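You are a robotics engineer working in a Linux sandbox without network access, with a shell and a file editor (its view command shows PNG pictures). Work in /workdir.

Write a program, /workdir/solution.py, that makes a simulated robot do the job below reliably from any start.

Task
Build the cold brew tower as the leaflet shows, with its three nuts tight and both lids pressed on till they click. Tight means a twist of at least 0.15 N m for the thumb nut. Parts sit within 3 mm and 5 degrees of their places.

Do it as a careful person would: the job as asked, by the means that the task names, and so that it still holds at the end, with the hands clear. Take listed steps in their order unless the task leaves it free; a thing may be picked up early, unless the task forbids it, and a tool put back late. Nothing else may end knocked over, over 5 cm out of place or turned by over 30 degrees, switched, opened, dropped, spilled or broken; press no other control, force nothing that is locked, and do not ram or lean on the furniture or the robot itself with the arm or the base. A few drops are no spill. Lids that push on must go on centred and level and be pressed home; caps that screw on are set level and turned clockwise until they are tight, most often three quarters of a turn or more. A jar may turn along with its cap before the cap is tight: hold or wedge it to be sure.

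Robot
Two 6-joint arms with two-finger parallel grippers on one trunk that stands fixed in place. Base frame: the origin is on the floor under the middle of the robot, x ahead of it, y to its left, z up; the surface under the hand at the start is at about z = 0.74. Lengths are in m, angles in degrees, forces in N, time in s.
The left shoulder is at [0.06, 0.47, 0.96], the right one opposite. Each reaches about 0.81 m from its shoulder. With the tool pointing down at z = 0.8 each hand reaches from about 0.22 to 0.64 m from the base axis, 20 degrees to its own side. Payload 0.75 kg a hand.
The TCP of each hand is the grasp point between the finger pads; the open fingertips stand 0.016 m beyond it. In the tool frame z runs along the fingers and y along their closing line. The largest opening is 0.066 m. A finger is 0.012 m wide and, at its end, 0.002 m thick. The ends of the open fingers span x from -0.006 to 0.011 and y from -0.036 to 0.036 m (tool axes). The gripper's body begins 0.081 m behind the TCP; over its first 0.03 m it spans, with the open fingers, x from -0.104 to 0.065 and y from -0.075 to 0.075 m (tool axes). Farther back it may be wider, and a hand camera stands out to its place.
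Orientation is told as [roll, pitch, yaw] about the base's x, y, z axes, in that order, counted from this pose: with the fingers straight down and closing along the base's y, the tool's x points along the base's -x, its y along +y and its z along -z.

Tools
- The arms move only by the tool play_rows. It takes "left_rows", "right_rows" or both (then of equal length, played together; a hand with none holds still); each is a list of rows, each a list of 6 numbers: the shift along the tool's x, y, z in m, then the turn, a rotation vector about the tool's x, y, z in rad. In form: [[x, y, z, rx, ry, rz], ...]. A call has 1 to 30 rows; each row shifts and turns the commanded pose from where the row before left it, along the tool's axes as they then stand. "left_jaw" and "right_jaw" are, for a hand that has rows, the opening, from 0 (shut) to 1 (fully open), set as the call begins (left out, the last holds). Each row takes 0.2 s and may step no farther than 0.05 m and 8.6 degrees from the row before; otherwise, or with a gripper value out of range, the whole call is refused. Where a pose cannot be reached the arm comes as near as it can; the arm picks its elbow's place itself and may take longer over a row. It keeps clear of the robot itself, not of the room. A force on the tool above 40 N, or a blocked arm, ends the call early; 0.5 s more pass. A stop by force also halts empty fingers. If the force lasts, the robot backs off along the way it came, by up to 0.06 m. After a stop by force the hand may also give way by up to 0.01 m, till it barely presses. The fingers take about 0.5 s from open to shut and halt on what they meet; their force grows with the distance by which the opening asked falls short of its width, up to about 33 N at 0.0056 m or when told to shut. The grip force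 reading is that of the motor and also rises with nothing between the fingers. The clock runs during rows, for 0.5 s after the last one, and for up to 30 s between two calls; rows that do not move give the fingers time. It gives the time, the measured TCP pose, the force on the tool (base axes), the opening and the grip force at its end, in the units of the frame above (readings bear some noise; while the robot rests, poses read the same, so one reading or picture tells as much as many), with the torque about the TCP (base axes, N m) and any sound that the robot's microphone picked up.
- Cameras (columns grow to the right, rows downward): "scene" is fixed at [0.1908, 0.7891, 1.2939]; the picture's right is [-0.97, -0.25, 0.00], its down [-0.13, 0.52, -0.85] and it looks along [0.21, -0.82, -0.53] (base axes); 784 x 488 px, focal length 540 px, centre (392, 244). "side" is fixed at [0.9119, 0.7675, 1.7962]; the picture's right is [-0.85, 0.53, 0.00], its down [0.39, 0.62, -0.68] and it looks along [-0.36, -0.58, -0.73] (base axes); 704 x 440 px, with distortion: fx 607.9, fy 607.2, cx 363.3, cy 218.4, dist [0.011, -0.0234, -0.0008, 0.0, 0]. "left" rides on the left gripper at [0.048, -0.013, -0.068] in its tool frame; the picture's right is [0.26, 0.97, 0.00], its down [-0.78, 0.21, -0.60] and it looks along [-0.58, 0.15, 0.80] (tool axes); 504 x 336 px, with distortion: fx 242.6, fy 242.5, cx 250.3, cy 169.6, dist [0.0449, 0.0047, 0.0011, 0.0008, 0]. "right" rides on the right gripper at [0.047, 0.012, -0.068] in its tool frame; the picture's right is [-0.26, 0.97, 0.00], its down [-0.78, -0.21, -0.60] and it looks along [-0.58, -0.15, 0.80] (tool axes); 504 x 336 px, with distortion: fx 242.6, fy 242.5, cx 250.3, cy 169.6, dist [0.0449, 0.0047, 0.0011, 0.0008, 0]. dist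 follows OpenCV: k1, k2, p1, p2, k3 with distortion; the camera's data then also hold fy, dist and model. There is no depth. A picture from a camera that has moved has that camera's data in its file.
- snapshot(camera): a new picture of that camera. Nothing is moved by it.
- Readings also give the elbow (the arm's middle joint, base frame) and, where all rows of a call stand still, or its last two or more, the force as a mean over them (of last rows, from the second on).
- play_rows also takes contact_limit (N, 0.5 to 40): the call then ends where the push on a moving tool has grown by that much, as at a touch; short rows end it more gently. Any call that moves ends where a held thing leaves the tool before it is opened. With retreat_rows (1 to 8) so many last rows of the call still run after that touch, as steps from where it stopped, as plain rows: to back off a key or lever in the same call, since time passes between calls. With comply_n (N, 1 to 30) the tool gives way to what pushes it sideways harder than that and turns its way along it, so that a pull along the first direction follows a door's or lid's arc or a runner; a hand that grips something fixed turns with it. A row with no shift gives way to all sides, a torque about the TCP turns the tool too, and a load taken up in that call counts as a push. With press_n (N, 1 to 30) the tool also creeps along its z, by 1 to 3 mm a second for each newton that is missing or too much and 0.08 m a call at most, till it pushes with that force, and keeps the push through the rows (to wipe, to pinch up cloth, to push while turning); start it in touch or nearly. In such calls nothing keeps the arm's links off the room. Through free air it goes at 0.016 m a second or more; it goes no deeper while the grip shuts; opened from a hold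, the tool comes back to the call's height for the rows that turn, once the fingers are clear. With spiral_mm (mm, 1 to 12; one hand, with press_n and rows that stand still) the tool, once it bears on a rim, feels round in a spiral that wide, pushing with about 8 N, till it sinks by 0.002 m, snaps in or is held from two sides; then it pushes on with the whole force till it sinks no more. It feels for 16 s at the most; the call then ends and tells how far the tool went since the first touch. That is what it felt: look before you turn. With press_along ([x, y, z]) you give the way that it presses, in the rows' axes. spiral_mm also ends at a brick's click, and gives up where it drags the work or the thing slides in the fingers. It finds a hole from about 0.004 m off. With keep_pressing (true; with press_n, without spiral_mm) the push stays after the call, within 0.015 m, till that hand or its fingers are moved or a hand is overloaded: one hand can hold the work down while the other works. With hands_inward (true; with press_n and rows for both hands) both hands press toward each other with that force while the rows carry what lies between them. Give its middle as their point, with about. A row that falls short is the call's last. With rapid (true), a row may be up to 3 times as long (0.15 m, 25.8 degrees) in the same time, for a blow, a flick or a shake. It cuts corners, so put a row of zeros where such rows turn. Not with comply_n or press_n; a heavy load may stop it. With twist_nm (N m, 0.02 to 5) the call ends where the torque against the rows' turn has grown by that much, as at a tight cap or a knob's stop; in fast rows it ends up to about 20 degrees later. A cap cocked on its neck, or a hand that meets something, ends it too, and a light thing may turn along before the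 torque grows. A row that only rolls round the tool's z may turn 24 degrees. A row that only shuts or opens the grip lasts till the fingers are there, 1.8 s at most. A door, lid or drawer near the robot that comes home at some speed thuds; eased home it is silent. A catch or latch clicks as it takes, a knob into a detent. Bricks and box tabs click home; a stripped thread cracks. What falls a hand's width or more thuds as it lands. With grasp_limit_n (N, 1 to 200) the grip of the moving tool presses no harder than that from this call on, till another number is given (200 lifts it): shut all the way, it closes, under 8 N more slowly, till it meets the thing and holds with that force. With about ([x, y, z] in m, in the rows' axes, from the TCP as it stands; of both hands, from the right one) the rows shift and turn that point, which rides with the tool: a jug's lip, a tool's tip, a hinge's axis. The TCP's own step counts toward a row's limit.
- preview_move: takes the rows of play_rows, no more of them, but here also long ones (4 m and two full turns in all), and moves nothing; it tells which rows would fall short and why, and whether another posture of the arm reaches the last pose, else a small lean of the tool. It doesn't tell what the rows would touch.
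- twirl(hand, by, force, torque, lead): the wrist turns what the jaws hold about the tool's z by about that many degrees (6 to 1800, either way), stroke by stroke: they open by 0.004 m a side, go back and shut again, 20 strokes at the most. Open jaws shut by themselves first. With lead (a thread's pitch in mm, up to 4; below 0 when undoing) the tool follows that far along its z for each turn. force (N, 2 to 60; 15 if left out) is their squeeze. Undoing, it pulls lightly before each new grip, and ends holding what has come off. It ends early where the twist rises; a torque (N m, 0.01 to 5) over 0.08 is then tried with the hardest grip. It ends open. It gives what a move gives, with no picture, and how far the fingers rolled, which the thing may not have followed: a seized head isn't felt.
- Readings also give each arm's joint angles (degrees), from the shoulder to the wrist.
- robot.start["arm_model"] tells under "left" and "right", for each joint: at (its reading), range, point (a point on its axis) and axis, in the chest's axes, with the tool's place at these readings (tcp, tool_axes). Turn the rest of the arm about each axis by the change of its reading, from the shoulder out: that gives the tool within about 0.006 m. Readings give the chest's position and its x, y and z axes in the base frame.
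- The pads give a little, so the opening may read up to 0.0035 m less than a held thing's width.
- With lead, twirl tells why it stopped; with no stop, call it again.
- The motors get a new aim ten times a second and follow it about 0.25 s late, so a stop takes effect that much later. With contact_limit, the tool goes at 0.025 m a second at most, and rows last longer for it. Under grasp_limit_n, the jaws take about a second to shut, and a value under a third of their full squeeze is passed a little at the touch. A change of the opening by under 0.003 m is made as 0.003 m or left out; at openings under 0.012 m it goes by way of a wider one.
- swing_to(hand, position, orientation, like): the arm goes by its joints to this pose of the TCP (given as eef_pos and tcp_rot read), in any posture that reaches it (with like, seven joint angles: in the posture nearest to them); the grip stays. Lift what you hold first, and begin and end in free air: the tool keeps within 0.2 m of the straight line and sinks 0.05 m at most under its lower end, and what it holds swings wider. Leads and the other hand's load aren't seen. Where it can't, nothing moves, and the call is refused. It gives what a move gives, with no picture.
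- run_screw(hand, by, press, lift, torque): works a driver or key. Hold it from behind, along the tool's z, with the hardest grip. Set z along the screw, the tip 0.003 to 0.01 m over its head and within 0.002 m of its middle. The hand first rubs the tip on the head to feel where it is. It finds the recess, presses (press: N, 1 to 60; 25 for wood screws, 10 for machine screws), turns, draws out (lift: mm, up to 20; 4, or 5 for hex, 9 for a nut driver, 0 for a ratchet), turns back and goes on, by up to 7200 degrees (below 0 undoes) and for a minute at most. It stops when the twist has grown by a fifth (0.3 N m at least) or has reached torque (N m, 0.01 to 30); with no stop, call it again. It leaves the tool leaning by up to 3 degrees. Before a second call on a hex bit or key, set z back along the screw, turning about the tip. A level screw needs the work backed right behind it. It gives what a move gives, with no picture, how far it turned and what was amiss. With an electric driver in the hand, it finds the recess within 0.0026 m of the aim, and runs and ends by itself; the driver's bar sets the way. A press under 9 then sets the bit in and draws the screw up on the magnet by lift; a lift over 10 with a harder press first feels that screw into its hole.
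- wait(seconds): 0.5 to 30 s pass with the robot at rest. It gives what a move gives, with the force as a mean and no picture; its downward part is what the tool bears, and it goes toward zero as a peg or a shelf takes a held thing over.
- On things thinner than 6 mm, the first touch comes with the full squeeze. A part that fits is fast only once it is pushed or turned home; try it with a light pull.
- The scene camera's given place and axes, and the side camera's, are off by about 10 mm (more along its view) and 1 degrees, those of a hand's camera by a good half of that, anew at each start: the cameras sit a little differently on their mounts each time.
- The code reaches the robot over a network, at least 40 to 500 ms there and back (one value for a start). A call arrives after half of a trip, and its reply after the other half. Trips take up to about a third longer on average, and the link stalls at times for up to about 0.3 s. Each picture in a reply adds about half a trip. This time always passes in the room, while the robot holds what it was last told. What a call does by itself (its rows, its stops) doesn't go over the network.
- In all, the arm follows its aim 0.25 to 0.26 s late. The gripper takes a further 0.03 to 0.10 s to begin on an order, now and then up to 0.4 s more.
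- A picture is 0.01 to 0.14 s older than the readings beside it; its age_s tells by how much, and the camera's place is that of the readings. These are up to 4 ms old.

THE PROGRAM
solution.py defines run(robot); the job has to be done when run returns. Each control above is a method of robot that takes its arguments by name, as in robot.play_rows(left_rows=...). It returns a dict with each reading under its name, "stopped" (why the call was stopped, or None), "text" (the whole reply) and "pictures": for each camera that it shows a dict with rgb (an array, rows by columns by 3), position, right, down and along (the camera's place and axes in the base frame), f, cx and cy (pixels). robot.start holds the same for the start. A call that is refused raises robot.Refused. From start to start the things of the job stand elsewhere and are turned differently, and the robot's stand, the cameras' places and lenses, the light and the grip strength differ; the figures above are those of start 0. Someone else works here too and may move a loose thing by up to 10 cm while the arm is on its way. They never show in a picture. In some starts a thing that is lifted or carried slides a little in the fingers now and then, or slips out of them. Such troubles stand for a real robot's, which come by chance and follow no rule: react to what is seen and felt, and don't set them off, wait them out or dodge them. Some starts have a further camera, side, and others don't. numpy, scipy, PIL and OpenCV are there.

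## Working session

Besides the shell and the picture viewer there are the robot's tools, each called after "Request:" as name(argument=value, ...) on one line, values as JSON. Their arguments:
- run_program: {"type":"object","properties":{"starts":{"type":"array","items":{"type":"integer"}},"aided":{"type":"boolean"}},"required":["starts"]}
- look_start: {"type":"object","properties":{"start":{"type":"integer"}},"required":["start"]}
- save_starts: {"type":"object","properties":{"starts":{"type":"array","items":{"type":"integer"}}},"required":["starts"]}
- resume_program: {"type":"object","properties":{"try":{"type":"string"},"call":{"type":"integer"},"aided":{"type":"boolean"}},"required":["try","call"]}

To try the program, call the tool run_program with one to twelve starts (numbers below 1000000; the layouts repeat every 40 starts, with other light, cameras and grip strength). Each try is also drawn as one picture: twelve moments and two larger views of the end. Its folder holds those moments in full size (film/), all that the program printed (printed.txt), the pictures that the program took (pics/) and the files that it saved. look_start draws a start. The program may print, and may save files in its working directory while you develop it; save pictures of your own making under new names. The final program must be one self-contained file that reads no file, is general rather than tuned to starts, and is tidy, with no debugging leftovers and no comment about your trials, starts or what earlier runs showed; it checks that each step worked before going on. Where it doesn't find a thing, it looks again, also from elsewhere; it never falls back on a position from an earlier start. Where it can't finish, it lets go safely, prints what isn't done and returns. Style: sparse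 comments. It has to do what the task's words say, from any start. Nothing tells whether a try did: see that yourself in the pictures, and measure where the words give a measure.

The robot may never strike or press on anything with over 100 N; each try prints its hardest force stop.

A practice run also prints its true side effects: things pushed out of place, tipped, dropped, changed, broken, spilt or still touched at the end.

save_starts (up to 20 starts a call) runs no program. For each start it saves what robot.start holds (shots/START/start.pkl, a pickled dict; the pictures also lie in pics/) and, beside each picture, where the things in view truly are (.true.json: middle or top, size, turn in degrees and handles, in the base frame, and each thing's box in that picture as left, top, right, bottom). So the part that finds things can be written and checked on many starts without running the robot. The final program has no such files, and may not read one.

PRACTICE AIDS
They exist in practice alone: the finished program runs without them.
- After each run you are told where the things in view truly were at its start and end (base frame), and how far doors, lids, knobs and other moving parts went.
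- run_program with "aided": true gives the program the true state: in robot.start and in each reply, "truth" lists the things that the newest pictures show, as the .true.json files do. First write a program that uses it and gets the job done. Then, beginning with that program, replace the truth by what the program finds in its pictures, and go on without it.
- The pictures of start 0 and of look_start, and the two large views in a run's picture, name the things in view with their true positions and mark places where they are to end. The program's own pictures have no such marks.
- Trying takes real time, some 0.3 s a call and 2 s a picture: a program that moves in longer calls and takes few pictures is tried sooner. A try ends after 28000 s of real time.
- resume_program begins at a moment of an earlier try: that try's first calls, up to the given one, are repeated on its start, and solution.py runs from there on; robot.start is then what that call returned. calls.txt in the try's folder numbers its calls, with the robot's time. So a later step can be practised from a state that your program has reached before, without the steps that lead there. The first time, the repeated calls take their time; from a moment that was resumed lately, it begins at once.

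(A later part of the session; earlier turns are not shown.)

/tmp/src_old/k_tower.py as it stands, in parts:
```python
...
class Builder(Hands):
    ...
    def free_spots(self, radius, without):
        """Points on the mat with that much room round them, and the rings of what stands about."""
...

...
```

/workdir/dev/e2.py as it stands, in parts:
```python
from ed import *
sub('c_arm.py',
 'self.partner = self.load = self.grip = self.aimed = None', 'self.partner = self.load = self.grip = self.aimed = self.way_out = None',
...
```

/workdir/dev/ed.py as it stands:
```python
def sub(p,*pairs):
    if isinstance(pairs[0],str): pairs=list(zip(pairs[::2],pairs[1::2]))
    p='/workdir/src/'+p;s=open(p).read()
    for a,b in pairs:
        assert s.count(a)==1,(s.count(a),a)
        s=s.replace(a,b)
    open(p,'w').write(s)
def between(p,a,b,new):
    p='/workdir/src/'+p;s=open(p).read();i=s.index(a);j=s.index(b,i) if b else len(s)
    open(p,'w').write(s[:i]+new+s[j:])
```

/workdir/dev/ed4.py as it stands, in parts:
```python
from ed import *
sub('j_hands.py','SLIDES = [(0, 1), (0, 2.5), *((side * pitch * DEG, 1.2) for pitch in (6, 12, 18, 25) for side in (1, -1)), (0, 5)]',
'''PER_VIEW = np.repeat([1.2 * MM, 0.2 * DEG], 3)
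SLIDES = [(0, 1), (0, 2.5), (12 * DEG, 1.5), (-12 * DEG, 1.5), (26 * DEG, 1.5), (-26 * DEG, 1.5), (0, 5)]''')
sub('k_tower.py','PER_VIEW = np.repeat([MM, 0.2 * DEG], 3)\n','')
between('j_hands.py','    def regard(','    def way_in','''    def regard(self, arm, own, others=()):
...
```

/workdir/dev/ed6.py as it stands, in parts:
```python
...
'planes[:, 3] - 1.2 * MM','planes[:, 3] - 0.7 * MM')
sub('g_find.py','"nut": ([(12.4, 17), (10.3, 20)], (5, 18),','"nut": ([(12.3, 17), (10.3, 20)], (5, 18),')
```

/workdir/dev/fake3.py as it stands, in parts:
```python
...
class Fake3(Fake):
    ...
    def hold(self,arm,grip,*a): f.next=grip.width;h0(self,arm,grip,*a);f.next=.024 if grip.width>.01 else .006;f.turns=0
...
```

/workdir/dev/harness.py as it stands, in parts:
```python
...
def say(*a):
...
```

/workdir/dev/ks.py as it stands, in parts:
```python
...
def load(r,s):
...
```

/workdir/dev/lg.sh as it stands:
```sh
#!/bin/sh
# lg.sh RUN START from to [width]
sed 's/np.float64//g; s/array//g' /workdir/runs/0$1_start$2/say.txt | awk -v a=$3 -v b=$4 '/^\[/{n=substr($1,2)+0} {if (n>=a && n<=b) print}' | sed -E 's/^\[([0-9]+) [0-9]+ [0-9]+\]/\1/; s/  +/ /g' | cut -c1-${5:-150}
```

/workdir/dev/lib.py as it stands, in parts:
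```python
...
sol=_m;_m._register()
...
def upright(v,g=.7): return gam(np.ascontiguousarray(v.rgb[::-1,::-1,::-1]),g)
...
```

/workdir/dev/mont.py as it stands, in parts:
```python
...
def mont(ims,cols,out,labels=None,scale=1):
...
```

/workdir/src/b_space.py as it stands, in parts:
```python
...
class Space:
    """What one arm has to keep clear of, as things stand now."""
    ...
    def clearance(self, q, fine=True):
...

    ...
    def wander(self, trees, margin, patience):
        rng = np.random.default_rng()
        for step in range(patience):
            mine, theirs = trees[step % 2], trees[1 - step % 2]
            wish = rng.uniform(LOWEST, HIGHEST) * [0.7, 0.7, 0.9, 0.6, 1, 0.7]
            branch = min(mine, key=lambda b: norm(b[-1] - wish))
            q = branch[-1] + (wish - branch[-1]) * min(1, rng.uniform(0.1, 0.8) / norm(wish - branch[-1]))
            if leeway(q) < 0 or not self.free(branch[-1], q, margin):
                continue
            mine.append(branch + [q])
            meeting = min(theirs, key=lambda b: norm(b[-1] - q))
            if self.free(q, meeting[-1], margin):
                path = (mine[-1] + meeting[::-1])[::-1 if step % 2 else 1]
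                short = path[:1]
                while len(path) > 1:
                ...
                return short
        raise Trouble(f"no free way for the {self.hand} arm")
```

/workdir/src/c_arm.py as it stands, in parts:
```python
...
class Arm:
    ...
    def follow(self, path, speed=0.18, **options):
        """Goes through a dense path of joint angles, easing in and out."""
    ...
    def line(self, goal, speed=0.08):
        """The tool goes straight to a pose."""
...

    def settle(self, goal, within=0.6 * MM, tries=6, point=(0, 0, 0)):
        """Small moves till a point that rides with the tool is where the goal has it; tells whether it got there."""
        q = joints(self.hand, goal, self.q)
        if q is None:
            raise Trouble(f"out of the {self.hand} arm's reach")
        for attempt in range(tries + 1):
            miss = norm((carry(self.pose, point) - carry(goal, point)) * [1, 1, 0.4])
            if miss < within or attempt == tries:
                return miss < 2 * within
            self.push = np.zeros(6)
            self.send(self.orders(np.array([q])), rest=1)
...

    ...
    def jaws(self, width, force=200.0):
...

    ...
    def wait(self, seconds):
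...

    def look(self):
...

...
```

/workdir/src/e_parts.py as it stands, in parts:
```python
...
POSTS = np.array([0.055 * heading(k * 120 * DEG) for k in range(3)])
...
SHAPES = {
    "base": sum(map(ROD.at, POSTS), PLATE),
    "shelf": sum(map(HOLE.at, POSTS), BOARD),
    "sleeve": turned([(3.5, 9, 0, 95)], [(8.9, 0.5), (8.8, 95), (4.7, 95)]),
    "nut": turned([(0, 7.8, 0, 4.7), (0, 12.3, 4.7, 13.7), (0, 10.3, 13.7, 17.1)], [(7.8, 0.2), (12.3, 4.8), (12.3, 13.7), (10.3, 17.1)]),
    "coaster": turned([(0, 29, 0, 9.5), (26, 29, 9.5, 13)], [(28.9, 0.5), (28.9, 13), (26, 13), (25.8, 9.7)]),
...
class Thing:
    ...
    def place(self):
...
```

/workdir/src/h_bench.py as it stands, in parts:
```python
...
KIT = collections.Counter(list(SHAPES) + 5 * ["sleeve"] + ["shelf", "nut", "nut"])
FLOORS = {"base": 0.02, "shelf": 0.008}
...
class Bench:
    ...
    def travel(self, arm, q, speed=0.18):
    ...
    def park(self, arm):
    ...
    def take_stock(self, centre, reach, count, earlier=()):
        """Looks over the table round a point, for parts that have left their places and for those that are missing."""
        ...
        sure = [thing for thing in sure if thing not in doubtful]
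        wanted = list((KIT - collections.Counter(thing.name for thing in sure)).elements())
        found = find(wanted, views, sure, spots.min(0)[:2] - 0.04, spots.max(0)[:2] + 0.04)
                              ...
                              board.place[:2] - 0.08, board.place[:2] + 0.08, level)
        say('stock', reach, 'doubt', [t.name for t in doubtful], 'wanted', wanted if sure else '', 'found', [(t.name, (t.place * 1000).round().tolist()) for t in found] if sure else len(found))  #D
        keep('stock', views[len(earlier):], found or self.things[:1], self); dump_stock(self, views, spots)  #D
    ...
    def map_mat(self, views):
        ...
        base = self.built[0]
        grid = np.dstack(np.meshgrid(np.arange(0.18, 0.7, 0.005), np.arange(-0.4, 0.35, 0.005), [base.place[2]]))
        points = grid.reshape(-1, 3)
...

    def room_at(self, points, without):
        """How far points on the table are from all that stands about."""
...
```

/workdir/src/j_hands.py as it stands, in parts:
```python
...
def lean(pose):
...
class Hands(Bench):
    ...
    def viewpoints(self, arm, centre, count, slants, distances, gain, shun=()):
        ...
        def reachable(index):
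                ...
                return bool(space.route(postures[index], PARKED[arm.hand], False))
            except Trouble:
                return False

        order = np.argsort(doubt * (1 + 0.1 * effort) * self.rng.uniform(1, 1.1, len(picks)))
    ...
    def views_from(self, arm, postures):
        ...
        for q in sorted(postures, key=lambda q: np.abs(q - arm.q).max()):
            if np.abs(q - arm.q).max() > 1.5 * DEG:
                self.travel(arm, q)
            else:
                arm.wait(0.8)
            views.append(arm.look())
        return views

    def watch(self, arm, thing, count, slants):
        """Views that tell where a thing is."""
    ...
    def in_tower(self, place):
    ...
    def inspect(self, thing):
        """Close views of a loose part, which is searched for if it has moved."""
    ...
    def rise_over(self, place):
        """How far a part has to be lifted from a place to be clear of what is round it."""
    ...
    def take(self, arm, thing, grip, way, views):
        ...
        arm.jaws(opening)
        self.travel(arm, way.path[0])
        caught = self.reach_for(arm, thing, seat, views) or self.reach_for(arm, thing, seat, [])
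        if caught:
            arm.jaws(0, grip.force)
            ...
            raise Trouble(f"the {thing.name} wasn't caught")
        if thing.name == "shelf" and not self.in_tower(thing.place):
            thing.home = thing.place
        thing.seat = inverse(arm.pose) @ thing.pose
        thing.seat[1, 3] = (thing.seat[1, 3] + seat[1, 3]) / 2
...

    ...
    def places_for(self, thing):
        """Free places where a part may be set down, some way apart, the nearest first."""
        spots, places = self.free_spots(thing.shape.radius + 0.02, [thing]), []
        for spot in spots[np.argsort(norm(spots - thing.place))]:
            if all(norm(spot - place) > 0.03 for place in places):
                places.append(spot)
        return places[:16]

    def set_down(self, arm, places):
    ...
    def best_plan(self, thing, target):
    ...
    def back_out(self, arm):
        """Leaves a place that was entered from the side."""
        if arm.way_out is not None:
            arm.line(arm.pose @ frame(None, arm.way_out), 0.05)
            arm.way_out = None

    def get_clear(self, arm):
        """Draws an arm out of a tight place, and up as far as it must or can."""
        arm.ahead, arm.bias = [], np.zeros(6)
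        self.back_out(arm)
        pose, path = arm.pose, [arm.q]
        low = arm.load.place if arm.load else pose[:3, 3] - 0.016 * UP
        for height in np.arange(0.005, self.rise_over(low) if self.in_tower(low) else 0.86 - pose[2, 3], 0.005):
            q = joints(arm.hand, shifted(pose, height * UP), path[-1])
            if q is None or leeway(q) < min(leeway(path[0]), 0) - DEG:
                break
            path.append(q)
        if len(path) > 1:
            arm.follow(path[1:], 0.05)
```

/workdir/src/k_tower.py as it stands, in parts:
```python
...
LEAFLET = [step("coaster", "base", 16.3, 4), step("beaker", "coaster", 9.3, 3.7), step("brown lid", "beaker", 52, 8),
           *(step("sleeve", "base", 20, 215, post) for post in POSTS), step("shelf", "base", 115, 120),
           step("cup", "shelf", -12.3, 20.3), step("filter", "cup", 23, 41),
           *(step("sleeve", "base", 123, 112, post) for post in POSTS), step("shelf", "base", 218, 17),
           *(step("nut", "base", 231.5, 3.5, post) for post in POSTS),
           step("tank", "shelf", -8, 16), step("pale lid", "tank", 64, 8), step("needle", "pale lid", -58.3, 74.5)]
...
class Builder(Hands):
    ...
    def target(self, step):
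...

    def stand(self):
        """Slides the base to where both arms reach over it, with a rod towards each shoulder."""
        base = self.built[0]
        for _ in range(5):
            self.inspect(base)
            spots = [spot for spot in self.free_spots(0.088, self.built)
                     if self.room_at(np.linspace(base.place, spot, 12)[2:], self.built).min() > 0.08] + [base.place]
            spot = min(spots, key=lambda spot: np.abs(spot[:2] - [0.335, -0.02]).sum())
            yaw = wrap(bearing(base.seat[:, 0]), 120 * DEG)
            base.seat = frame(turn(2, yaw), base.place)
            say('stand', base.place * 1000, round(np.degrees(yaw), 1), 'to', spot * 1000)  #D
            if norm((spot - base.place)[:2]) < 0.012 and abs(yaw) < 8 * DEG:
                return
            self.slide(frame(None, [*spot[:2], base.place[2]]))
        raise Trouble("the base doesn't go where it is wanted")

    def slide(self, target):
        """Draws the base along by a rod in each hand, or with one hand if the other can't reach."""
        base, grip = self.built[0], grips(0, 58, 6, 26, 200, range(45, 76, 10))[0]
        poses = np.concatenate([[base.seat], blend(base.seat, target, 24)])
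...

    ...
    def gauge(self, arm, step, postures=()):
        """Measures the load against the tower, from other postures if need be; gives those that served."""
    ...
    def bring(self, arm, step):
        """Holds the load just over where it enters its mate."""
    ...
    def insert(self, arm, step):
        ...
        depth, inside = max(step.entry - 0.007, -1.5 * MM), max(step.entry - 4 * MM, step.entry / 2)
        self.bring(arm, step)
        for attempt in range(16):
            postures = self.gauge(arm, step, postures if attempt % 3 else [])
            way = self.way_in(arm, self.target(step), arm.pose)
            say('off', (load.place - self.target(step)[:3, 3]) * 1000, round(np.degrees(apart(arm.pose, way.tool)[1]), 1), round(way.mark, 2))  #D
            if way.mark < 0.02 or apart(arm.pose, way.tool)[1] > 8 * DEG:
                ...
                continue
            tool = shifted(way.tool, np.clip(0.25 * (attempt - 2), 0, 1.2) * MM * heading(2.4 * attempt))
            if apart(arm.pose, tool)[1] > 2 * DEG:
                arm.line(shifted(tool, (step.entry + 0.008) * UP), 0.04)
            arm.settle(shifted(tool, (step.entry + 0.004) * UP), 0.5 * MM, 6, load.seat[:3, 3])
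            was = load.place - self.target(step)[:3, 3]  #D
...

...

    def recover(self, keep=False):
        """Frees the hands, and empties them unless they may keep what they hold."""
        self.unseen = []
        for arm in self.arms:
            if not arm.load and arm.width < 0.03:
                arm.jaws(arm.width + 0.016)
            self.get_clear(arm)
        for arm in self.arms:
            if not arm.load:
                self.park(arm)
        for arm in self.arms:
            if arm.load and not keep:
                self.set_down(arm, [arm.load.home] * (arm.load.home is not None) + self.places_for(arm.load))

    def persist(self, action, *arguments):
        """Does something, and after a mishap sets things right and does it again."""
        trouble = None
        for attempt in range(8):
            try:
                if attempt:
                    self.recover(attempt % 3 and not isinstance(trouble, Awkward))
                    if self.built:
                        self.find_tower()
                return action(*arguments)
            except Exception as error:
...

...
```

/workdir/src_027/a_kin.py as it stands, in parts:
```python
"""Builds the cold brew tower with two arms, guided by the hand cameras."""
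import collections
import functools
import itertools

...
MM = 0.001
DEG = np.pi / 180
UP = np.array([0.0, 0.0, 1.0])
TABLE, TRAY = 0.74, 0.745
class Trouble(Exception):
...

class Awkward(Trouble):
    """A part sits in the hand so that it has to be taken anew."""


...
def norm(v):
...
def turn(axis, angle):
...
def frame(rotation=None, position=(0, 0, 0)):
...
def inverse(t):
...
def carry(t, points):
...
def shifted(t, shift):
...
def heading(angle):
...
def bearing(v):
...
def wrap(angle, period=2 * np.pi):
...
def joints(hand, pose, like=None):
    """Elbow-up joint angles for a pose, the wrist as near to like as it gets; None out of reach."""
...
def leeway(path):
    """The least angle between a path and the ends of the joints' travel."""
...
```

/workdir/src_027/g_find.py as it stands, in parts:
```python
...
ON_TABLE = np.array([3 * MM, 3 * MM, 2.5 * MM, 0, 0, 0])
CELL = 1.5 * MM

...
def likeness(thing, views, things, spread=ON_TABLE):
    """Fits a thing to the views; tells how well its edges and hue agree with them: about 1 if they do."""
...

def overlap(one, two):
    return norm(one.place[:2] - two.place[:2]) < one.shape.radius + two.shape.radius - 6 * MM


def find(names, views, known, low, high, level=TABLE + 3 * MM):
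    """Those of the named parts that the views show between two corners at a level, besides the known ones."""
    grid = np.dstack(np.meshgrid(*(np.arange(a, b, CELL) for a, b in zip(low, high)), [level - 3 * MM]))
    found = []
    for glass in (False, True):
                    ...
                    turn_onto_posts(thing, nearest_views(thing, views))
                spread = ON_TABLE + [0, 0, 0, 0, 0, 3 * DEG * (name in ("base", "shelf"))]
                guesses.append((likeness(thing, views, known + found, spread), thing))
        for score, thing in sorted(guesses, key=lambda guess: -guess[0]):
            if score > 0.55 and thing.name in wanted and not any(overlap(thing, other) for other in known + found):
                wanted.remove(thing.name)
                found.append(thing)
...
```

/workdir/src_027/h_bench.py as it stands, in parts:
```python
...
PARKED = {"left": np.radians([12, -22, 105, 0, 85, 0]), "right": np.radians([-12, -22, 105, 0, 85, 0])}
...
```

```bash
cd /workdir/dev; cat > e1.py <<'E'
from ed import *
sub('a_kin.py', "import collections\n", "import collections\nimport contextlib\n")
sub('c_arm.py', '''    def settle(self, goal, within=0.6 * MM, tries=6, point=(0, 0, 0)):
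        """Small moves till a point that rides with the tool is where the goal has it; tells whether it got there."""''',
 '''    def settle(self, goal, within, tries, points=(0, 0, 0)):
        """Small moves till some points that ride with the tool are where the goal has them."""''',
 '''        for attempt in range(tries + 1):
            miss = norm((carry(self.pose, point) - carry(goal, point)) * [1, 1, 0.4])
            if miss < within or attempt == tries:
                return miss < 2 * within
''', '''        for _ in range(tries):
            if norm((carry(self.pose, points) - carry(goal, points)) * [1, 1, 0.4]).max() < within:
                return
''')
sub('j_hands.py', '''            if np.abs(q - arm.q).max() > 1.5 * DEG:
                self.travel(arm, q)
            else:
                arm.wait(0.8)
            views.append(arm.look())
''', '''            with contextlib.suppress(NoWay):
                if np.abs(q - arm.q).max() > 1.5 * DEG:
                    self.travel(arm, q)
                else:
                    arm.wait(0.8)
                views.append(arm.look())
''',
'''                self.travel(arm, way.path[0])
                others = self.watch(''', '''                self.travel(arm, way.path[0])
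                arm.ahead = way.path
                others = self.watch(''')
between('j_hands.py', '    def get_clear', None, '''    def get_clear(self, arm):
        """Draws an arm up out of a tight place, as far as it must or can."""
        pose, path, space = arm.pose, [arm.q], Space(arm, [], self.leaflet)
        low, room = arm.load.place if arm.load else pose[:3, 3] - 0.016 * UP, min(space.clearance(arm.q), 0.012)
        for height in np.arange(0.005, self.rise_over(low) if self.in_tower(low) else 0.86 - pose[2, 3], 0.005):
            q = joints(arm.hand, shifted(pose, height * UP), path[-1])
            if q is None or leeway(q) < min(leeway(path[0]), 0) - DEG or space.clearance(q) < room - 2 * MM:
                break
            path.append(q)
        if len(path) > 1:
            arm.follow(path[1:], 0.05)
''')
sub('a_kin.py', '''class Awkward(Trouble):''', '''class NoWay(Trouble):
    pass


class Awkward(Trouble):''')
sub('b_space.py', 'raise Trouble(f"no free way', 'raise NoWay(f"no free way')
sub('j_hands.py', '''            except Trouble:
                return False
''', '''            except NoWay:
                return False
''')
between('k_tower.py', '    def recover', '    def persist', '''    def recover(self, keep=False):
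        """Frees the hands, and empties them unless they may keep what they hold."""
        self.unseen = []
        for arm in self.arms:
            arm.ahead, arm.bias = [], np.zeros(6)
            if not arm.load and arm.width < 0.03:
                arm.jaws(arm.width + 0.016)
        empty = [arm for arm in self.arms if not arm.load]
        for arm in 2 * empty:
            self.back_out(arm)
            if self.space(arm).clearance(arm.q) < 0.012:
                self.get_clear(arm)
            with contextlib.suppress(NoWay):
                self.park(arm)
        for arm in self.arms:
            if arm.load:
                self.get_clear(arm)
        for arm in empty:
            self.park(arm)
        for arm in self.arms:
            if arm.load and not keep:
                self.set_down(arm, [arm.load.home] * (arm.load.home is not None) + self.places_for(arm.load))

''')
between('k_tower.py', '    def stand', '    def slide', '''    def stand(self):
        """Slides the base to where both arms reach over it, with a rod towards each shoulder."""
        base, lead = self.built[0], np.array([8 * MM, 8 * MM, 9 * DEG])
        for attempt in range(6):
            self.inspect(base)
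            spots = [spot for spot in self.free_spots(0.088, self.built)
                     if self.room_at(np.linspace(base.place, spot, 12)[2:], self.built).min() > 0.08] + [base.place]
            spot = min(spots, key=lambda spot: np.abs(spot[:2] - [0.335, -0.02]).sum())
            yaw = wrap(bearing(base.seat[:, 0]), 120 * DEG)
            base.seat = frame(turn(2, yaw), base.place)
            miss = np.r_[(spot - base.place)[:2], -yaw]
            say('stand', base.place * 1000, round(np.degrees(yaw), 1), 'to', spot * 1000)  #D
            if (np.abs(miss) < [0.011, 0.011, 8 * DEG] * np.array(max(1, attempt / 2))).all():
                return
            *beyond, angle = np.clip(miss, -lead, lead) * min(attempt, 0.8)
            self.slide(frame(turn(2, angle), [*spot[:2] + beyond, base.place[2]]))
        raise Trouble("the base doesn't go where it is wanted")

''')
sub('k_tower.py', '''            tool = shifted(way.tool, np.clip(0.25 * (attempt - 2), 0, 1.2) * MM * heading(2.4 * attempt))
''', '''            target, stray = self.target(step), np.clip(0.25 * (attempt - 2), 0, 1.2)
            aside = frame(turn(2, 0.6 * stray * np.sin(1.9 * attempt) * DEG), stray * MM * heading(2.4 * attempt))
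            tool = target @ aside @ inverse(target) @ way.tool
''', '''0.5 * MM, 6, load.seat[:3, 3])''', '''0.5 * MM, 6, holes)''',
'''        self.bring(arm, step)
        for attempt in range(16):
            postures = self.gauge(arm, step, postures if attempt % 3 else [])
''', '''        self.bring(arm, step)
        for attempt in range(16):
            postures = self.gauge(arm, step, postures if attempt % 3 else [])
            holes = carry(load.seat, POSTS * (load.name == "shelf"))
''')
E
python3 e1.py; grep -n "settle(" ../src/*.py; grep -n "get_clear" ../src/*.py
```

```text
../src/c_arm.py:154:    def settle(self, goal, within, tries, points=(0, 0, 0)):
../src/j_hands.py:145:        arm.settle(shifted(goal, (rise - 0.009) * UP), 0.7 * MM, 4, PAD)
../src/j_hands.py:153:            arm.settle(goal, 0.0, 1)
../src/k_tower.py:112:        arm.settle(base.seat @ tool, 1.2 * MM, 2)
../src/k_tower.py:254:            arm.settle(shifted(tool, (step.entry + 0.004) * UP), 0.5 * MM, 6, holes)
../src/k_tower.py:351:        arm.settle(base.pose @ start, 0.8 * MM, 3)
../src/k_tower.py:373:            arm.settle(shifted(tool, 0.005 * UP), MM, 3, PAD)
../src/k_tower.py:404:        arm.settle(shifted(tool, 0.005 * UP), 0.8 * MM, 4)
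../src/k_tower.py:474:        arm.settle(shifted(stroke[0], nut.place), 1.2 * MM, 1, PAD)
../src/j_hands.py:305:    def get_clear(self, arm):
../src/k_tower.py:245:                self.get_clear(arm)
../src/k_tower.py:411:        self.get_clear(arm)
../src/k_tower.py:526:        self.get_clear(arm)
../src/k_tower.py:543:                self.get_clear(arm)
../src/k_tower.py:548:                self.get_clear(arm)
```

```bash
cd /workdir/dev; python3 - <<'E'
from ed import *
sub('j_hands.py','''            arm.line(arm.pose @ frame(None, arm.way_out), 0.05)
            arm.way_out = None
''','''            goal, arm.way_out = arm.pose @ frame(None, arm.way_out), None
            arm.line(goal, 0.05)
''')
E
cat slips.py; python3 slips.py 2>&1 | cut -c1-200 | head -70
```

```text
import re,glob,sys,numpy as np
for d in sorted(glob.glob('/workdir/runs/02[47]_start*')+[g for r in sys.argv[1:] for g in glob.glob(f'/workdir/runs/0{r}_start*')]):
    out=[];part=''
    for l in open(d+'/say.txt'):
        m=re.match(r'\[(\d+) \d+ \d+\] (.*)',l)
        if not m: continue
        t=m[2]
        if t.startswith('====='): part=t[6:];first=True
        if t.startswith('grip'): first=True
        if t.startswith('DROPPED'): out.append(f'{m[1]}:{part}:DROP')
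        if t.startswith('in hand'):
            g=re.search(r'() pad \[(.*?)\] foot \[(.*?)\] \[(.*?)\]',t)
            if not g: continue
            pad,rot=(np.array(g[k].split(),float) for k in (2,4))
            if abs(pad[2])>2.5 or np.linalg.norm(pad[:2])>3.2 or np.linalg.norm(rot)>6: out.append(f"{m[1]}:{part}{'*' if first else ''}:{pad.round().astype(int).tolist()}{rot.round().astype(int).tolist()}".replace(', ',','))
            first=False
    print(d[-11:],' '.join(out))
024_start53 
024_start54 353:brown lid:[1,1,-1][0,-7,0] 422:sleeve:[3,-2,0][-1,2,1] 495:sleeve:[0,-1,3][0,2,0]
024_start55 232:beaker*:[-2,-3,0][-1,-2,-1] 762:cup:[1,-3,1][0,1,0] 893:sleeve:[1,1,1][0,8,0] 1007:sleeve:[0,-1,1][0,8,0] 1030:sleeve:[0,-1,-3][0,2,-1]
024_start56 479:brown lid:DROP 524:brown lid*:[4,0,2][0,0,-1] 713:sleeve*:[3,-1,3][0,0,0] 891:shelf:DROP
024_start57 
024_start58 270:coaster:[3,-6,-2][0,4,0] 353:coaster:[-3,7,2][0,1,0] 553:sleeve:[0,0,-3][0,-1,0] 581:sleeve:[-1,-1,-6][4,3,-5]
024_start59 328:brown lid*:[-1,-3,1][0,0,0] 717:shelf:[2,-1,-4][-4,4,7] 767:shelf:DROP
024_start60 664:shelf:[0,0,-1][0,8,0]
024_start61 498:shelf:DROP 537:shelf:DROP 579:shelf:DROP
024_start62 427:sleeve*:[2,1,1][1,10,0] 430:sleeve:[1,0,-4][0,3,0]
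027_start63 527:sleeve:[-1,-1,1][0,-7,1] 803:cup:[1,0,-4][0,0,0] 898:sleeve*:[0,2,-7][1,11,-1] 902:sleeve:[0,1,-4][0,-2,0] 910:sleeve:[0,-2,-1][-1,-9,0] 913:sleeve:[0,0,3][0,-1,0] 1018:sleeve*:[-1,-3,
027_start64 
027_start65 1399:filter:[0,0,-3][0,0,0]
027_start66 555:shelf:DROP
027_start67 448:brown lid*:[0,0,-3][0,1,0] 1702:pale lid:[0,0,0][1,-9,-1]
027_start68 370:sleeve:[-1,-1,0][0,-7,1] 473:sleeve*:[-1,-1,-15][0,0,0] 876:shelf:DROP
027_start69 
027_start70 1277:shelf*:[2,-1,1][-2,-13,1]
027_start71 438:sleeve*:[2,5,-2][1,6,-1] 449:sleeve:[-1,-3,0][-1,-7,2] 552:sleeve:[0,3,-2][1,9,-1] 561:sleeve:[0,1,0][0,-8,1] 684:cup:[3,1,1][0,0,0] 1209:nut:[0,0,-1][1,6,-2]
027_start72 398:sleeve:[2,3,-2][1,9,-1] 407:sleeve:[-1,-1,-1][-1,-8,1] 409:sleeve:[1,2,1][1,8,-1] 417:sleeve:[-2,-2,0][-1,-8,0] 546:sleeve:[1,6,1][1,8,-1] 554:sleeve:[0,-2,-3][-1,-8,1] 791:sleeve*:[1,
027_start73 
027_start74 657:filter*:[1,-1,3][0,-1,0]
```

```bash
cd /workdir/dev; ls -la ../runs/027_start66/*.pkl; cat > t.py <<'E'
from lib import *
f=sorted(glob.glob('/workdir/runs/027_start66/stock*.pkl'),key=lambda f:int(f.split('stock')[1][:-4]))
for g in f:
    b,views,spots,truth=pickle.load(open(g,'rb'))
    print(g,len(views),[(t.name,t.place*1000) for t in b.things if t.astray],[(t['centre'],t['tilt']) for t in truth if 'shelf' in t['name']])
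b,views,spots,truth=pickle.load(open(f[0],'rb'))
mont([upright(v) for v in views[:6]],3,'/workdir/pics/m.png',None)
E
python3 t.py
```

```text
-rw-r--r-- 1 agent agent  3716622 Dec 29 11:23 ../runs/027_start66/calls.pkl
-rw-r--r-- 1 agent agent  1561293 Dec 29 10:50 ../runs/027_start66/cp_0.pkl
-rw-r--r-- 1 agent agent  1561438 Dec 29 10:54 ../runs/027_start66/cp_1.pkl
-rw-r--r-- 1 agent agent  1561420 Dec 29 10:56 ../runs/027_start66/cp_2.pkl
-rw-r--r-- 1 agent agent  1561446 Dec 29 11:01 ../runs/027_start66/cp_3.pkl
-rw-r--r-- 1 agent agent  1561569 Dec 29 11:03 ../runs/027_start66/cp_4.pkl
-rw-r--r-- 1 agent agent  1561574 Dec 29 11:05 ../runs/027_start66/cp_5.pkl
-rw-r--r-- 1 agent agent  1561579 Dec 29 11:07 ../runs/027_start66/cp_6.pkl
-rw-r--r-- 1 agent agent 28259323 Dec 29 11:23 ../runs/027_start66/keep.pkl
-rw-r--r-- 1 agent agent 19770231 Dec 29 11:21 ../runs/027_start66/stock1002.pkl
-rw-r--r-- 1 agent agent  5693905 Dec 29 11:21 ../runs/027_start66/stock1023.pkl
-rw-r--r-- 1 agent agent 10402478 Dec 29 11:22 ../runs/027_start66/stock1041.pkl
-rw-r--r-- 1 agent agent 19776979 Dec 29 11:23 ../runs/027_start66/stock1075.pkl
-rw-r--r-- 1 agent agent  5688760 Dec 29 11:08 ../runs/027_start66/stock579.pkl
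-rw-r--r-- 1 agent agent 10393175 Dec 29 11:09 ../runs/027_start66/stock597.pkl
-rw-r--r-- 1 agent agent 19764363 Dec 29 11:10 ../runs/027_start66/stock631.pkl
-rw-r--r-- 1 agent agent  5695700 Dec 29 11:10 ../runs/027_start66/stock652.pkl
-rw-r--r-- 1 agent agent 10404558 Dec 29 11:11 ../runs/027_start66/stock669.pkl
-rw-r--r-- 1 agent agent 19797527 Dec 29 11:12 ../runs/027_start66/stock703.pkl
-rw-r--r-- 1 agent agent  5690502 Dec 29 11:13 ../runs/027_start66/stock724.pkl
-rw-r--r-- 1 agent agent 10389351 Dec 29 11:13 ../runs/027_start66/stock741.pkl
-rw-r--r-- 1 agent agent 19780204 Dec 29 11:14 ../runs/027_start66/stock775.pkl
-rw-r--r-- 1 agent agent  5683235 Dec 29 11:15 ../runs/027_start66/stock798.pkl
-rw-r--r-- 1 agent agent 10391562 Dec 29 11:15 ../runs/027_start66/stock816.pkl
-rw-r--r-- 1 agent agent 19784102 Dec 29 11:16 ../runs/027_start66/stock850.pkl
-rw-r--r-- 1 agent agent  5694970 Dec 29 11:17 ../runs/027_start66/stock873.pkl
-rw-r--r-- 1 agent agent 10407573 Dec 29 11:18 ../runs/027_start66/stock892.pkl
-rw-r--r-- 1 agent agent 19795005 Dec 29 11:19 ../runs/027_start66/stock926.pkl
-rw-r--r-- 1 agent agent  5682160 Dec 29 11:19 ../runs/027_start66/stock949.pkl
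-rw-r--r-- 1 agent agent 10391589 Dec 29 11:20 ../runs/027_start66/stock968.pkl
/workdir/runs/027_start66/stock579.pkl 7 [('shelf', array([330.38,  55.35, 740.  ]))] [([0.393, 0.259, 0.759], 0), ([0.348, 0.052, 0.761], 4)]
/workdir/runs/027_start66/stock597.pkl 15 [('shelf', array([330.38,  55.35, 740.  ]))] [([0.393, 0.259, 0.759], 0), ([0.348, 0.052, 0.761], 4)]
/workdir/runs/027_start66/stock631.pkl 31 [('shelf', array([330.38,  55.35, 740.  ]))] [([0.393, 0.259, 0.759], 0), ([0.348, 0.052, 0.761], 4)]
/workdir/runs/027_start66/stock652.pkl 7 [('shelf', array([330.38,  55.35, 740.  ]))] [([0.393, 0.259, 0.759], 0), ([0.348, 0.052, 0.761], 4)]
/workdir/runs/027_start66/stock669.pkl 15 [('shelf', array([330.38,  55.35, 740.  ]))] [([0.393, 0.259, 0.759], 0), ([0.348, 0.052, 0.761], 4)]
/workdir/runs/027_start66/stock703.pkl 31 [('shelf', array([330.38,  55.35, 740.  ]))] [([0.393, 0.259, 0.759], 0), ([0.348, 0.052, 0.761], 4)]
/workdir/runs/027_start66/stock724.pkl 7 [('shelf', array([330.38,  55.35, 740.  ]))] [([0.393, 0.259, 0.759], 0), ([0.348, 0.052, 0.761], 4)]
/workdir/runs/027_start66/stock741.pkl 15 [('shelf', array([330.38,  55.35, 740.  ]))] [([0.393, 0.259, 0.759], 0), ([0.348, 0.052, 0.761], 4)]
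/workdir/runs/027_start66/stock775.pkl 31 [('shelf', array([330.38,  55.35, 740.  ]))] [([0.393, 0.259, 0.759], 0), ([0.348, 0.052, 0.761], 4)]
/workdir/runs/027_start66/stock798.pkl 7 [('shelf', array([330.38,  55.35, 740.  ]))] [([0.393, 0.259, 0.759], 0), ([0.348, 0.052, 0.761], 4)]
/workdir/runs/027_start66/stock816.pkl 15 [('shelf', array([330.38,  55.35, 740.  ]))] [([0.393, 0.259, 0.759], 0), ([0.348, 0.052, 0.761], 4)]
/workdir/runs/027_start66/stock850.pkl 31 [('shelf', array([330.38,  55.35, 740.  ]))] [([0.393, 0.259, 0.759], 0), ([0.348, 0.052, 0.761], 4)]
/workdir/runs/027_start66/stock873.pkl 7 [('shelf', array([330.38,  55.35, 740.  ]))] [([0.393, 0.259, 0.759], 0), ([0.348, 0.052, 0.761], 4)]
/workdir/runs/027_start66/stock892.pkl 15 [('shelf', array([330.38,  55.35, 740.  ]))] [([0.393, 0.259, 0.759], 0), ([0.348, 0.052, 0.761], 4)]
/workdir/runs/027_start66/stock926.pkl 31 [('shelf', array([330.38,  55.35, 740.  ]))] [([0.393, 0.259, 0.759], 0), ([0.348, 0.052, 0.761], 4)]
/workdir/runs/027_start66/stock949.pkl 7 [('shelf', array([330.38,  55.35, 740.  ]))] [([0.393, 0.259, 0.759], 0), ([0.348, 0.052, 0.761], 4)]
/workdir/runs/027_start66/stock968.pkl 15 [('shelf', array([330.38,  55.35, 740.  ]))] [([0.393, 0.259, 0.759], 0), ([0.348, 0.052, 0.761], 4)]
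/workdir/runs/027_start66/stock1002.pkl 31 [('shelf', array([330.38,  55.35, 740.  ]))] [([0.393, 0.259, 0.759], 0), ([0.348, 0.052, 0.761], 4)]
/workdir/runs/027_start66/stock1023.pkl 7 [('shelf', array([330.38,  55.35, 740.  ]))] [([0.393, 0.259, 0.759], 0), ([0.348, 0.052, 0.761], 4)]
/workdir/runs/027_start66/stock1041.pkl 15 [('shelf', array([330.38,  55.35, 740.  ]))] [([0.393, 0.259, 0.759], 0), ([0.348, 0.052, 0.761], 4)]
/workdir/runs/027_start66/stock1075.pkl 31 [('shelf', array([330.38,  55.35, 740.  ]))] [([0.393, 0.259, 0.759], 0), ([0.348, 0.052, 0.761], 4)]
```

View /workdir/pics/m.png

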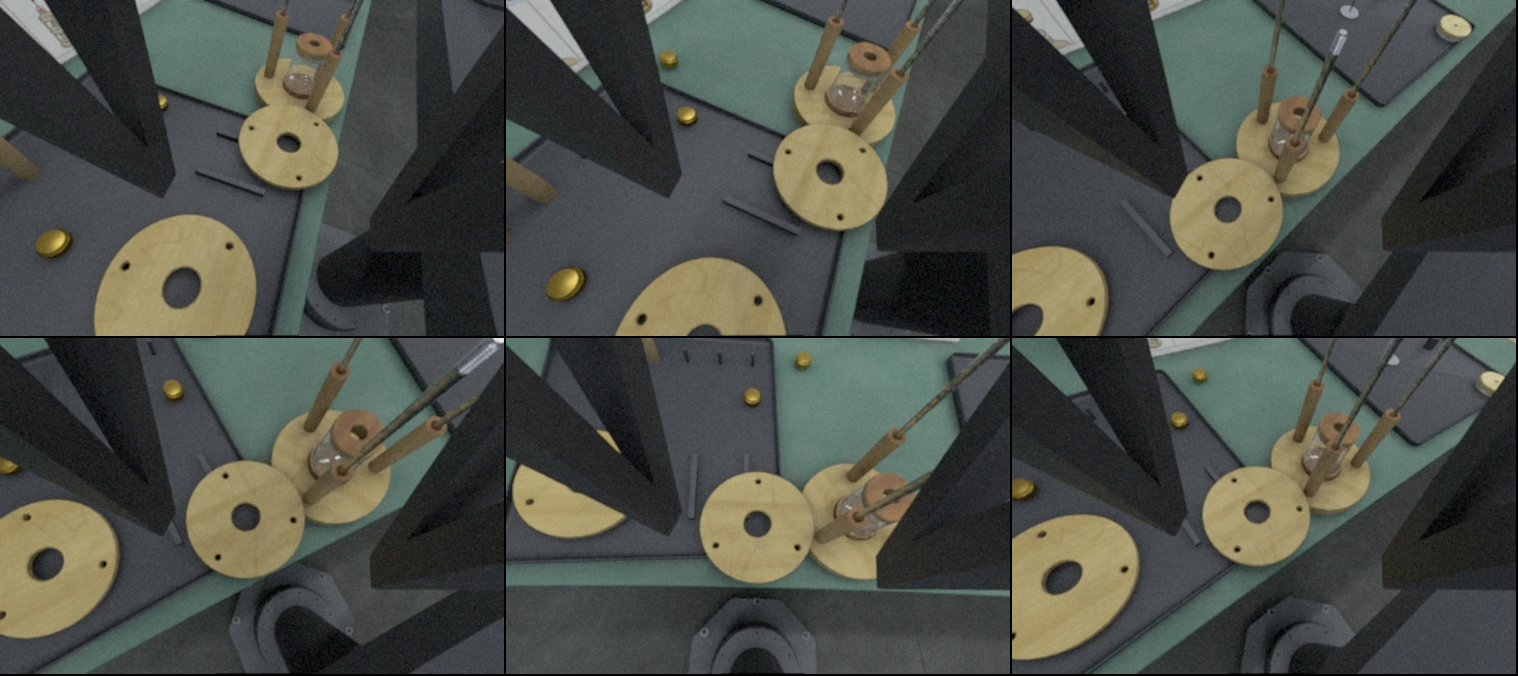

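```bash
cd /workdir/dev; cat > e1.py <<'E'
from ed import *
between('g_find.py','def overlap','    grid = np.dstack','''def overlap(one, two):
    """The share of the least distance between two standing parts by which these are nearer."""
    return 1 - norm(one.place[:2] - two.place[:2]) / (one.shape.radius + two.shape.radius - 6 * MM)


def find(names, views, known, low, high, level=TABLE + 3 * MM, askew=False):
    """Those of the named parts that the views show between two corners at a level, besides the known ones."""
''')
sub('g_find.py','''                spread = ON_TABLE + [0, 0, 0, 0, 0, 3 * DEG * (name in ("base", "shelf"))]
                guesses.append((likeness(thing, views, known + found, spread), thing))
''','''                spread = ON_TABLE + [0, 0, 0, 0, 0, 3 * DEG * (name in ("base", "shelf"))]
                if askew:
                    likeness(thing, views, known + found, spread + ASKEW)
                guesses.append((likeness(thing, views, known + found, spread + askew * ASKEW / 3) - 0.15 * askew, thing))
''', '''not any(overlap(thing, other) for other in known + found)''','''all(overlap(thing, other) < 0.8 * askew for other in known + found)''',
'CELL = 1.5 * MM','ASKEW = np.array([MM, MM, 3 * MM, 5 * DEG, 5 * DEG, 0])\nCELL = 1.5 * MM')
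between('h_bench.py','        wanted = list((KIT',"        say('stock'",'''        found, table = [], (spots.min(0)[:2] - 0.04, spots.max(0)[:2] + 0.04)

        def wanted():
            return list((KIT - collections.Counter(thing.name for thing in sure + found)).elements())

        found += find(wanted(), views, sure, *table)
        for board in self.built if doubtful else ():
            if board.name in FLOORS:
                level = board.place[2] + FLOORS[board.name]
                found += find(wanted(), views, [thing for thing in sure if abs(thing.place[2] - level) < 0.006],
                              board.place[:2] - 0.08, board.place[:2] + 0.08, level)
        for level in (TRAY, TRAY - 0.01, TRAY + 0.01) if doubtful else ():
            found += find([name for name in wanted() if not SHAPES[name].glass], views, sure + found, *table, level, True)
''')
sub('h_bench.py',"'wanted', wanted if sure else ''","'wanted', wanted() if sure else ''")
sub('j_hands.py','''        if thing.name == "shelf" and not self.in_tower(thing.place):
            thing.home = thing.place
''','''        if thing.name == "shelf" and thing.home is None:
            thing.home = thing.place
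''','''        spots, places = self.free_spots(thing.shape.radius + 0.02, [thing]), []
''','''        spots, places = self.free_spots(thing.shape.radius + 0.02, [thing]), []
        if thing.home is not None and self.room_at(thing.home[None], [thing])[0] > thing.shape.radius:
            places.append(thing.home)
''')
sub('k_tower.py','[arm.load.home] * (arm.load.home is not None) + self.places_for(arm.load)','self.places_for(arm.load)')
E
python3 e1.py; cat > t.py <<'E'
from lib import *
f=sorted(glob.glob('/workdir/runs/027_start66/stock*.pkl'),key=lambda f:int(f.split('stock')[1][:-4]))
sol.keep=sol.dump_stock=lambda *a:0
for g in [f[0],f[1],f[3],f[6],f[9]]:
    b,views,spots,truth=pickle.load(open(g,'rb'))
    for t in b.things: t.shape=SHAPES[t.name]
    th=[t for t in b.things if t.astray][0]; b.survey=lambda *a:views; t0=time.time()
    b.take_stock(th.place,0.16,7); print(th.astray,th.place*1000,np.degrees(lean(th.seat)),np.degrees(wrap(bearing(th.seat[:,0]),120*DEG)),time.time()-t0,[t['yaw'] for t in truth if 'shelf' in t['name']])
    if not th.astray:
        for a in b.arms: a.reading=PARKED[a.hand]-a.offset
        m,grip,way,arm=b.best_plan(th,b.target(LEAFLET[6])); print(m,grip,arm.hand)
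E
OMP_NUM_THREADS=1 python3 t.py
```

```text
[0 0 8] stock 0.16 doubt ['shelf'] wanted [] found [('shelf', [344.0, 54.0, 758.0])]
False [344.17  53.8  757.58] 3.06249319273755 0.5589009384573063 7.738229036331177 [-87.0, -90.0]
1.2390679319311757 Grip(aside=0.042, height=0.0015, width=0.052000000000000005, opening=0.066, force=200, tilts=array([0.09, 0.26, 0.38, 0.49]), worth=1.0) right
[0 0 21] stock 0.16 doubt ['shelf'] wanted [] found [('shelf', [344.0, 54.0, 758.0])]
False [344.17  53.72 757.55] 2.9572081963707464 0.5721570945813326 8.675237894058228 [-87.0, -90.0]
1.2390679319311757 Grip(aside=0.042, height=0.0015, width=0.052000000000000005, opening=0.066, force=200, tilts=array([0.09, 0.26, 0.38, 0.49]), worth=1.0) right
[0 0 33] stock 0.16 doubt ['shelf'] wanted [] found [('shelf', [344.0, 54.0, 758.0])]
False [344.08  54.01 757.78] 3.0288719814035088 0.5868054208122452 7.456449747085571 [-87.0, -90.0]
1.2400751353451709 Grip(aside=0.042, height=0.0015, width=0.052000000000000005, opening=0.066, force=200, tilts=array([0.09, 0.26, 0.38, 0.49]), worth=1.0) right
[0 0 45] stock 0.16 doubt ['shelf'] wanted [] found [('shelf', [344.0, 54.0, 757.0])]
False [344.01  53.55 757.29] 2.7955400161895416 0.5662165063357326 7.9091503620147705 [-87.0, -90.0]
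1.239712586623687 Grip(aside=0.042, height=0.0015, width=0.052000000000000005, opening=0.066, force=200, tilts=array([0.09, 0.26, 0.38, 0.49]), worth=1.0) right
[0 0 58] stock 0.16 doubt ['shelf'] wanted [] found [('shelf', [344.0, 54.0, 757.0])]
False [344.08  53.59 757.33] 2.9825117864305137 0.5496828750137654 7.9524359703063965 [-87.0, -90.0]
1.23739325509758 Grip(aside=0.042, height=0.0015, width=0.052000000000000005, opening=0.066, force=200, tilts=array([0.09, 0.26, 0.38, 0.49]), worth=1.0) right
```

```bash
cd /workdir/dev; ./lg.sh 27 72 385 440 200; ./lg.sh 27 71 430 460 200
```

```text
385 last look 0.81 60.0 1.03 [-0.05 -0.05 -0.21]
390 reach [ 0.76 -0.52 2.67] [ 0.1 -0.9 1.8]
391 reach [ 0.63 -0.17 1.86] [0.1 0.5 1.9]
392 reach [ 0.1 0.04 -0.14] [0.5 1.1 1.5]
393 grip 17.0 [-0.85 -0.12 -1.46]
395 in hand 1 [0.89] 0.91 [86.] pad [-0.12 0.65 -0.15] foot [ 0.44 1.53 -0.15] [-0.13 -0.71 0.15] 17.0 arms [0. 0. 0.]
395 bring 1.11 [[-44.0, 30.0, 53.0, -38.0, 73.0, 59.0], [-44.0, 41.0, 79.0, -54.0, 46.0, 90.0]]
398 in hand 2 [0.79 1. ] 1.06 [81.] pad [ 2.34 2.81 -1.8 ] foot [-5.86 -7.18 -1.32] [ 0.88 8.8 -0.94] 17.0 arms [0. 0. 0.]
400 viewpoints 116 doubt 0.137 best 0.13
407 in hand 6 [0.97 0.92 0.9 0.9 0.64 0.87] 0.79 [ 83. 98. 101.] pad [-1.17 -1.29 -0.81] foot [6.38 7.71 0.24] [-0.84 -7.95 0.7 ] 16.9 arms [ 1.57 -1.58 -2.87]
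407 gauge 246/282 56/77 98/135 [0. 0.58 0.81] tower [-2.13 0.71 -2.17] [-0.01 -0.01 -0.11] local [-0.06 0.12 -0.18] foot [-0.02 0.11 0.15]
407 off [ 2.85 -13.56 231.62] 8.3 1.06
407 bring 1.06 [[-43.0, 33.0, 49.0, -41.0, 78.0, 65.0], [-43.0, 43.0, 76.0, -54.0, 52.0, 95.0]]
409 in hand 2 [0.79 0.95] 1.01 [83.] pad [1.47 1.82 0.61] foot [-5.94 -7.07 0.86] [ 0.76 7.88 -0.81] 16.9 arms [0. 0. 0.]
411 viewpoints 127 doubt 0.137 best 0.128
417 in hand 7 [0.88 0.89 0.83 0.85 0.63 0.8 0.84] 0.76 [83. 90. 93.] pad [-1.97 -2.35 -0.42] foot [5.56 6.65 0.54] [-1.23 -7.97 0.39] 16.9 arms [ 1.17 -1.87 -2.42]
417 gauge 215/267 59/65 103/132 [0. 0.75 0.95] tower [ 0.65 -0.08 0.41] [ 0. 0.02 -0.06] local [-0.02 -0.12 -0.04] foot [-0.09 -0.01 -0.12]
417 off [ -0.12 -12.1 223.36] 7.9 1.06
425 probed [ 0.16 0.98 219.41] [ 0.61 -1.16 -2.33] [ 6.2 -4.9 5.5]
431 in hand 5 [0.89 0.88 0.88 0.8 0.79] 0.74 [79. 83. 93.] pad [-0.26 -0.39 0.05] foot [-1.09 -0.44 0.04] [-0.09 0.44 0.41] 16.9 arms [ 0.92 -1.87 -1.96]
431 gauge 206/261 39/44 87/128 [0.29 1. 0.68] tower [ 0.28 0.66 -0.12] [-0.01 0. -0.05] local [ 0.03 -0.09 0. ] foot [-0.06 -0.07 -0.32]
431 in? [ 3.87 -2.98 0.65]
438 in hand 7 [0.91 0.9 0.86 0.82 0.77 0.79 0.79] 0.81 [84. 89. 95.] pad [ 0.02 -0.02 0.5 ] foot [0.29 0.06 0.51] [-0.21 -0.17 -0.33] 16.9 arms [ 0.68 -2.05 -2.36]
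438 gauge 211/265 64/78 106/140 [0. 0.7 0.94] tower [-0.36 0.14 -0.64] [-0.01 -0.01 0.05] local [ 0.04 -0.08 -0.14] foot [-0.03 -0.08 -0.41]
438 off [ 3.31 -3.07 235.72] 1.0 1.09
432 last look 0.89 68.0 0.87 [-0.8 0.77 0.31]
435 reach [-0.44 0.7 1.06] [ 1.7 -1.5 1.8]
436 grip 16.6 [-1.83 0.8 -2.25]
438 in hand 2 [0.77 1.02] 1.08 [92.] pad [ 1.62 4.69 -2.04] foot [-1.6 -3.57 -2.1 ] [ 0.97 5.84 -1.22] 16.6 arms [0. 0. 0.]
438 bring 1.07 [[-40.0, 34.0, 50.0, -49.0, 80.0, 76.0], [-40.0, 46.0, 74.0, -60.0, 59.0, 107.0]]
441 in hand 1 [1.] 1.02 [92.] pad [-0.1 0.18 0.18] foot [-0.21 -1.46 0.11] [ 0.36 0.95 -0.49] 16.6 arms [0. 0. 0.]
443 viewpoints 131 doubt 0.137 best 0.127
449 in hand 7 [0.92 0.95 0.89 0.9 0.57 0.79 0.87] 0.82 [ 91. 94. 100.] pad [-1.16 -2.73 -0.04] foot [3.21 7.43 0.99] [-0.68 -7.42 1.74] 16.6 arms [-0.22 -1.32 -2.51]
449 gauge 251/287 65/80 135/168 [0. 0.86 0.78] tower [-2.11 0.73 -0.08] [-0.02 -0.02 0. ] local [-0.19 -0. 0.08] foot [-0.04 0.19 0.35]
449 off [ 1.25 -11.87 230.05] 7.8 1.13
452 probed [ 0.15 -0.09 218.46] [ 1. -0.39 -7.04] [ 8.9 -7.6 2.6]
458 in hand 7 [0.96 0.94 0.91 0.86 0.65 0.64 0.9 ] 0.85 [93. 93. 92.] pad [-0.01 0.05 -0.02] foot [ 0.12 0.3 -0.01] [ 0.02 -0.19 0.06] 16.6 arms [ 0.39 -0.88 -2.55]
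458 gauge 253/279 35/40 112/158 [0.22 0.75 0.94] tower [-0.33 -0.38 0.19] [ 0. -0.01 -0.02] local [-0.08 0.1 -0. ] foot [0.11 0.09 0.32]
458 in? [ 3.49 -5.55 0.35]
459 lower 174 [ 0.3 -1.35 -0.02] [ 8.5 -7.9 1.9]
460 lower 139 [ 0.26 -1.43 1.89] [ 1.1 -0.4 2. ]
```

```bash
cd /workdir/dev; python3 ks.py 27:72:398:hand 27:72:407:gauge 27:71:438:hand 27:71:449:gauge size=370 cols=4
```

```text
(no output)
```

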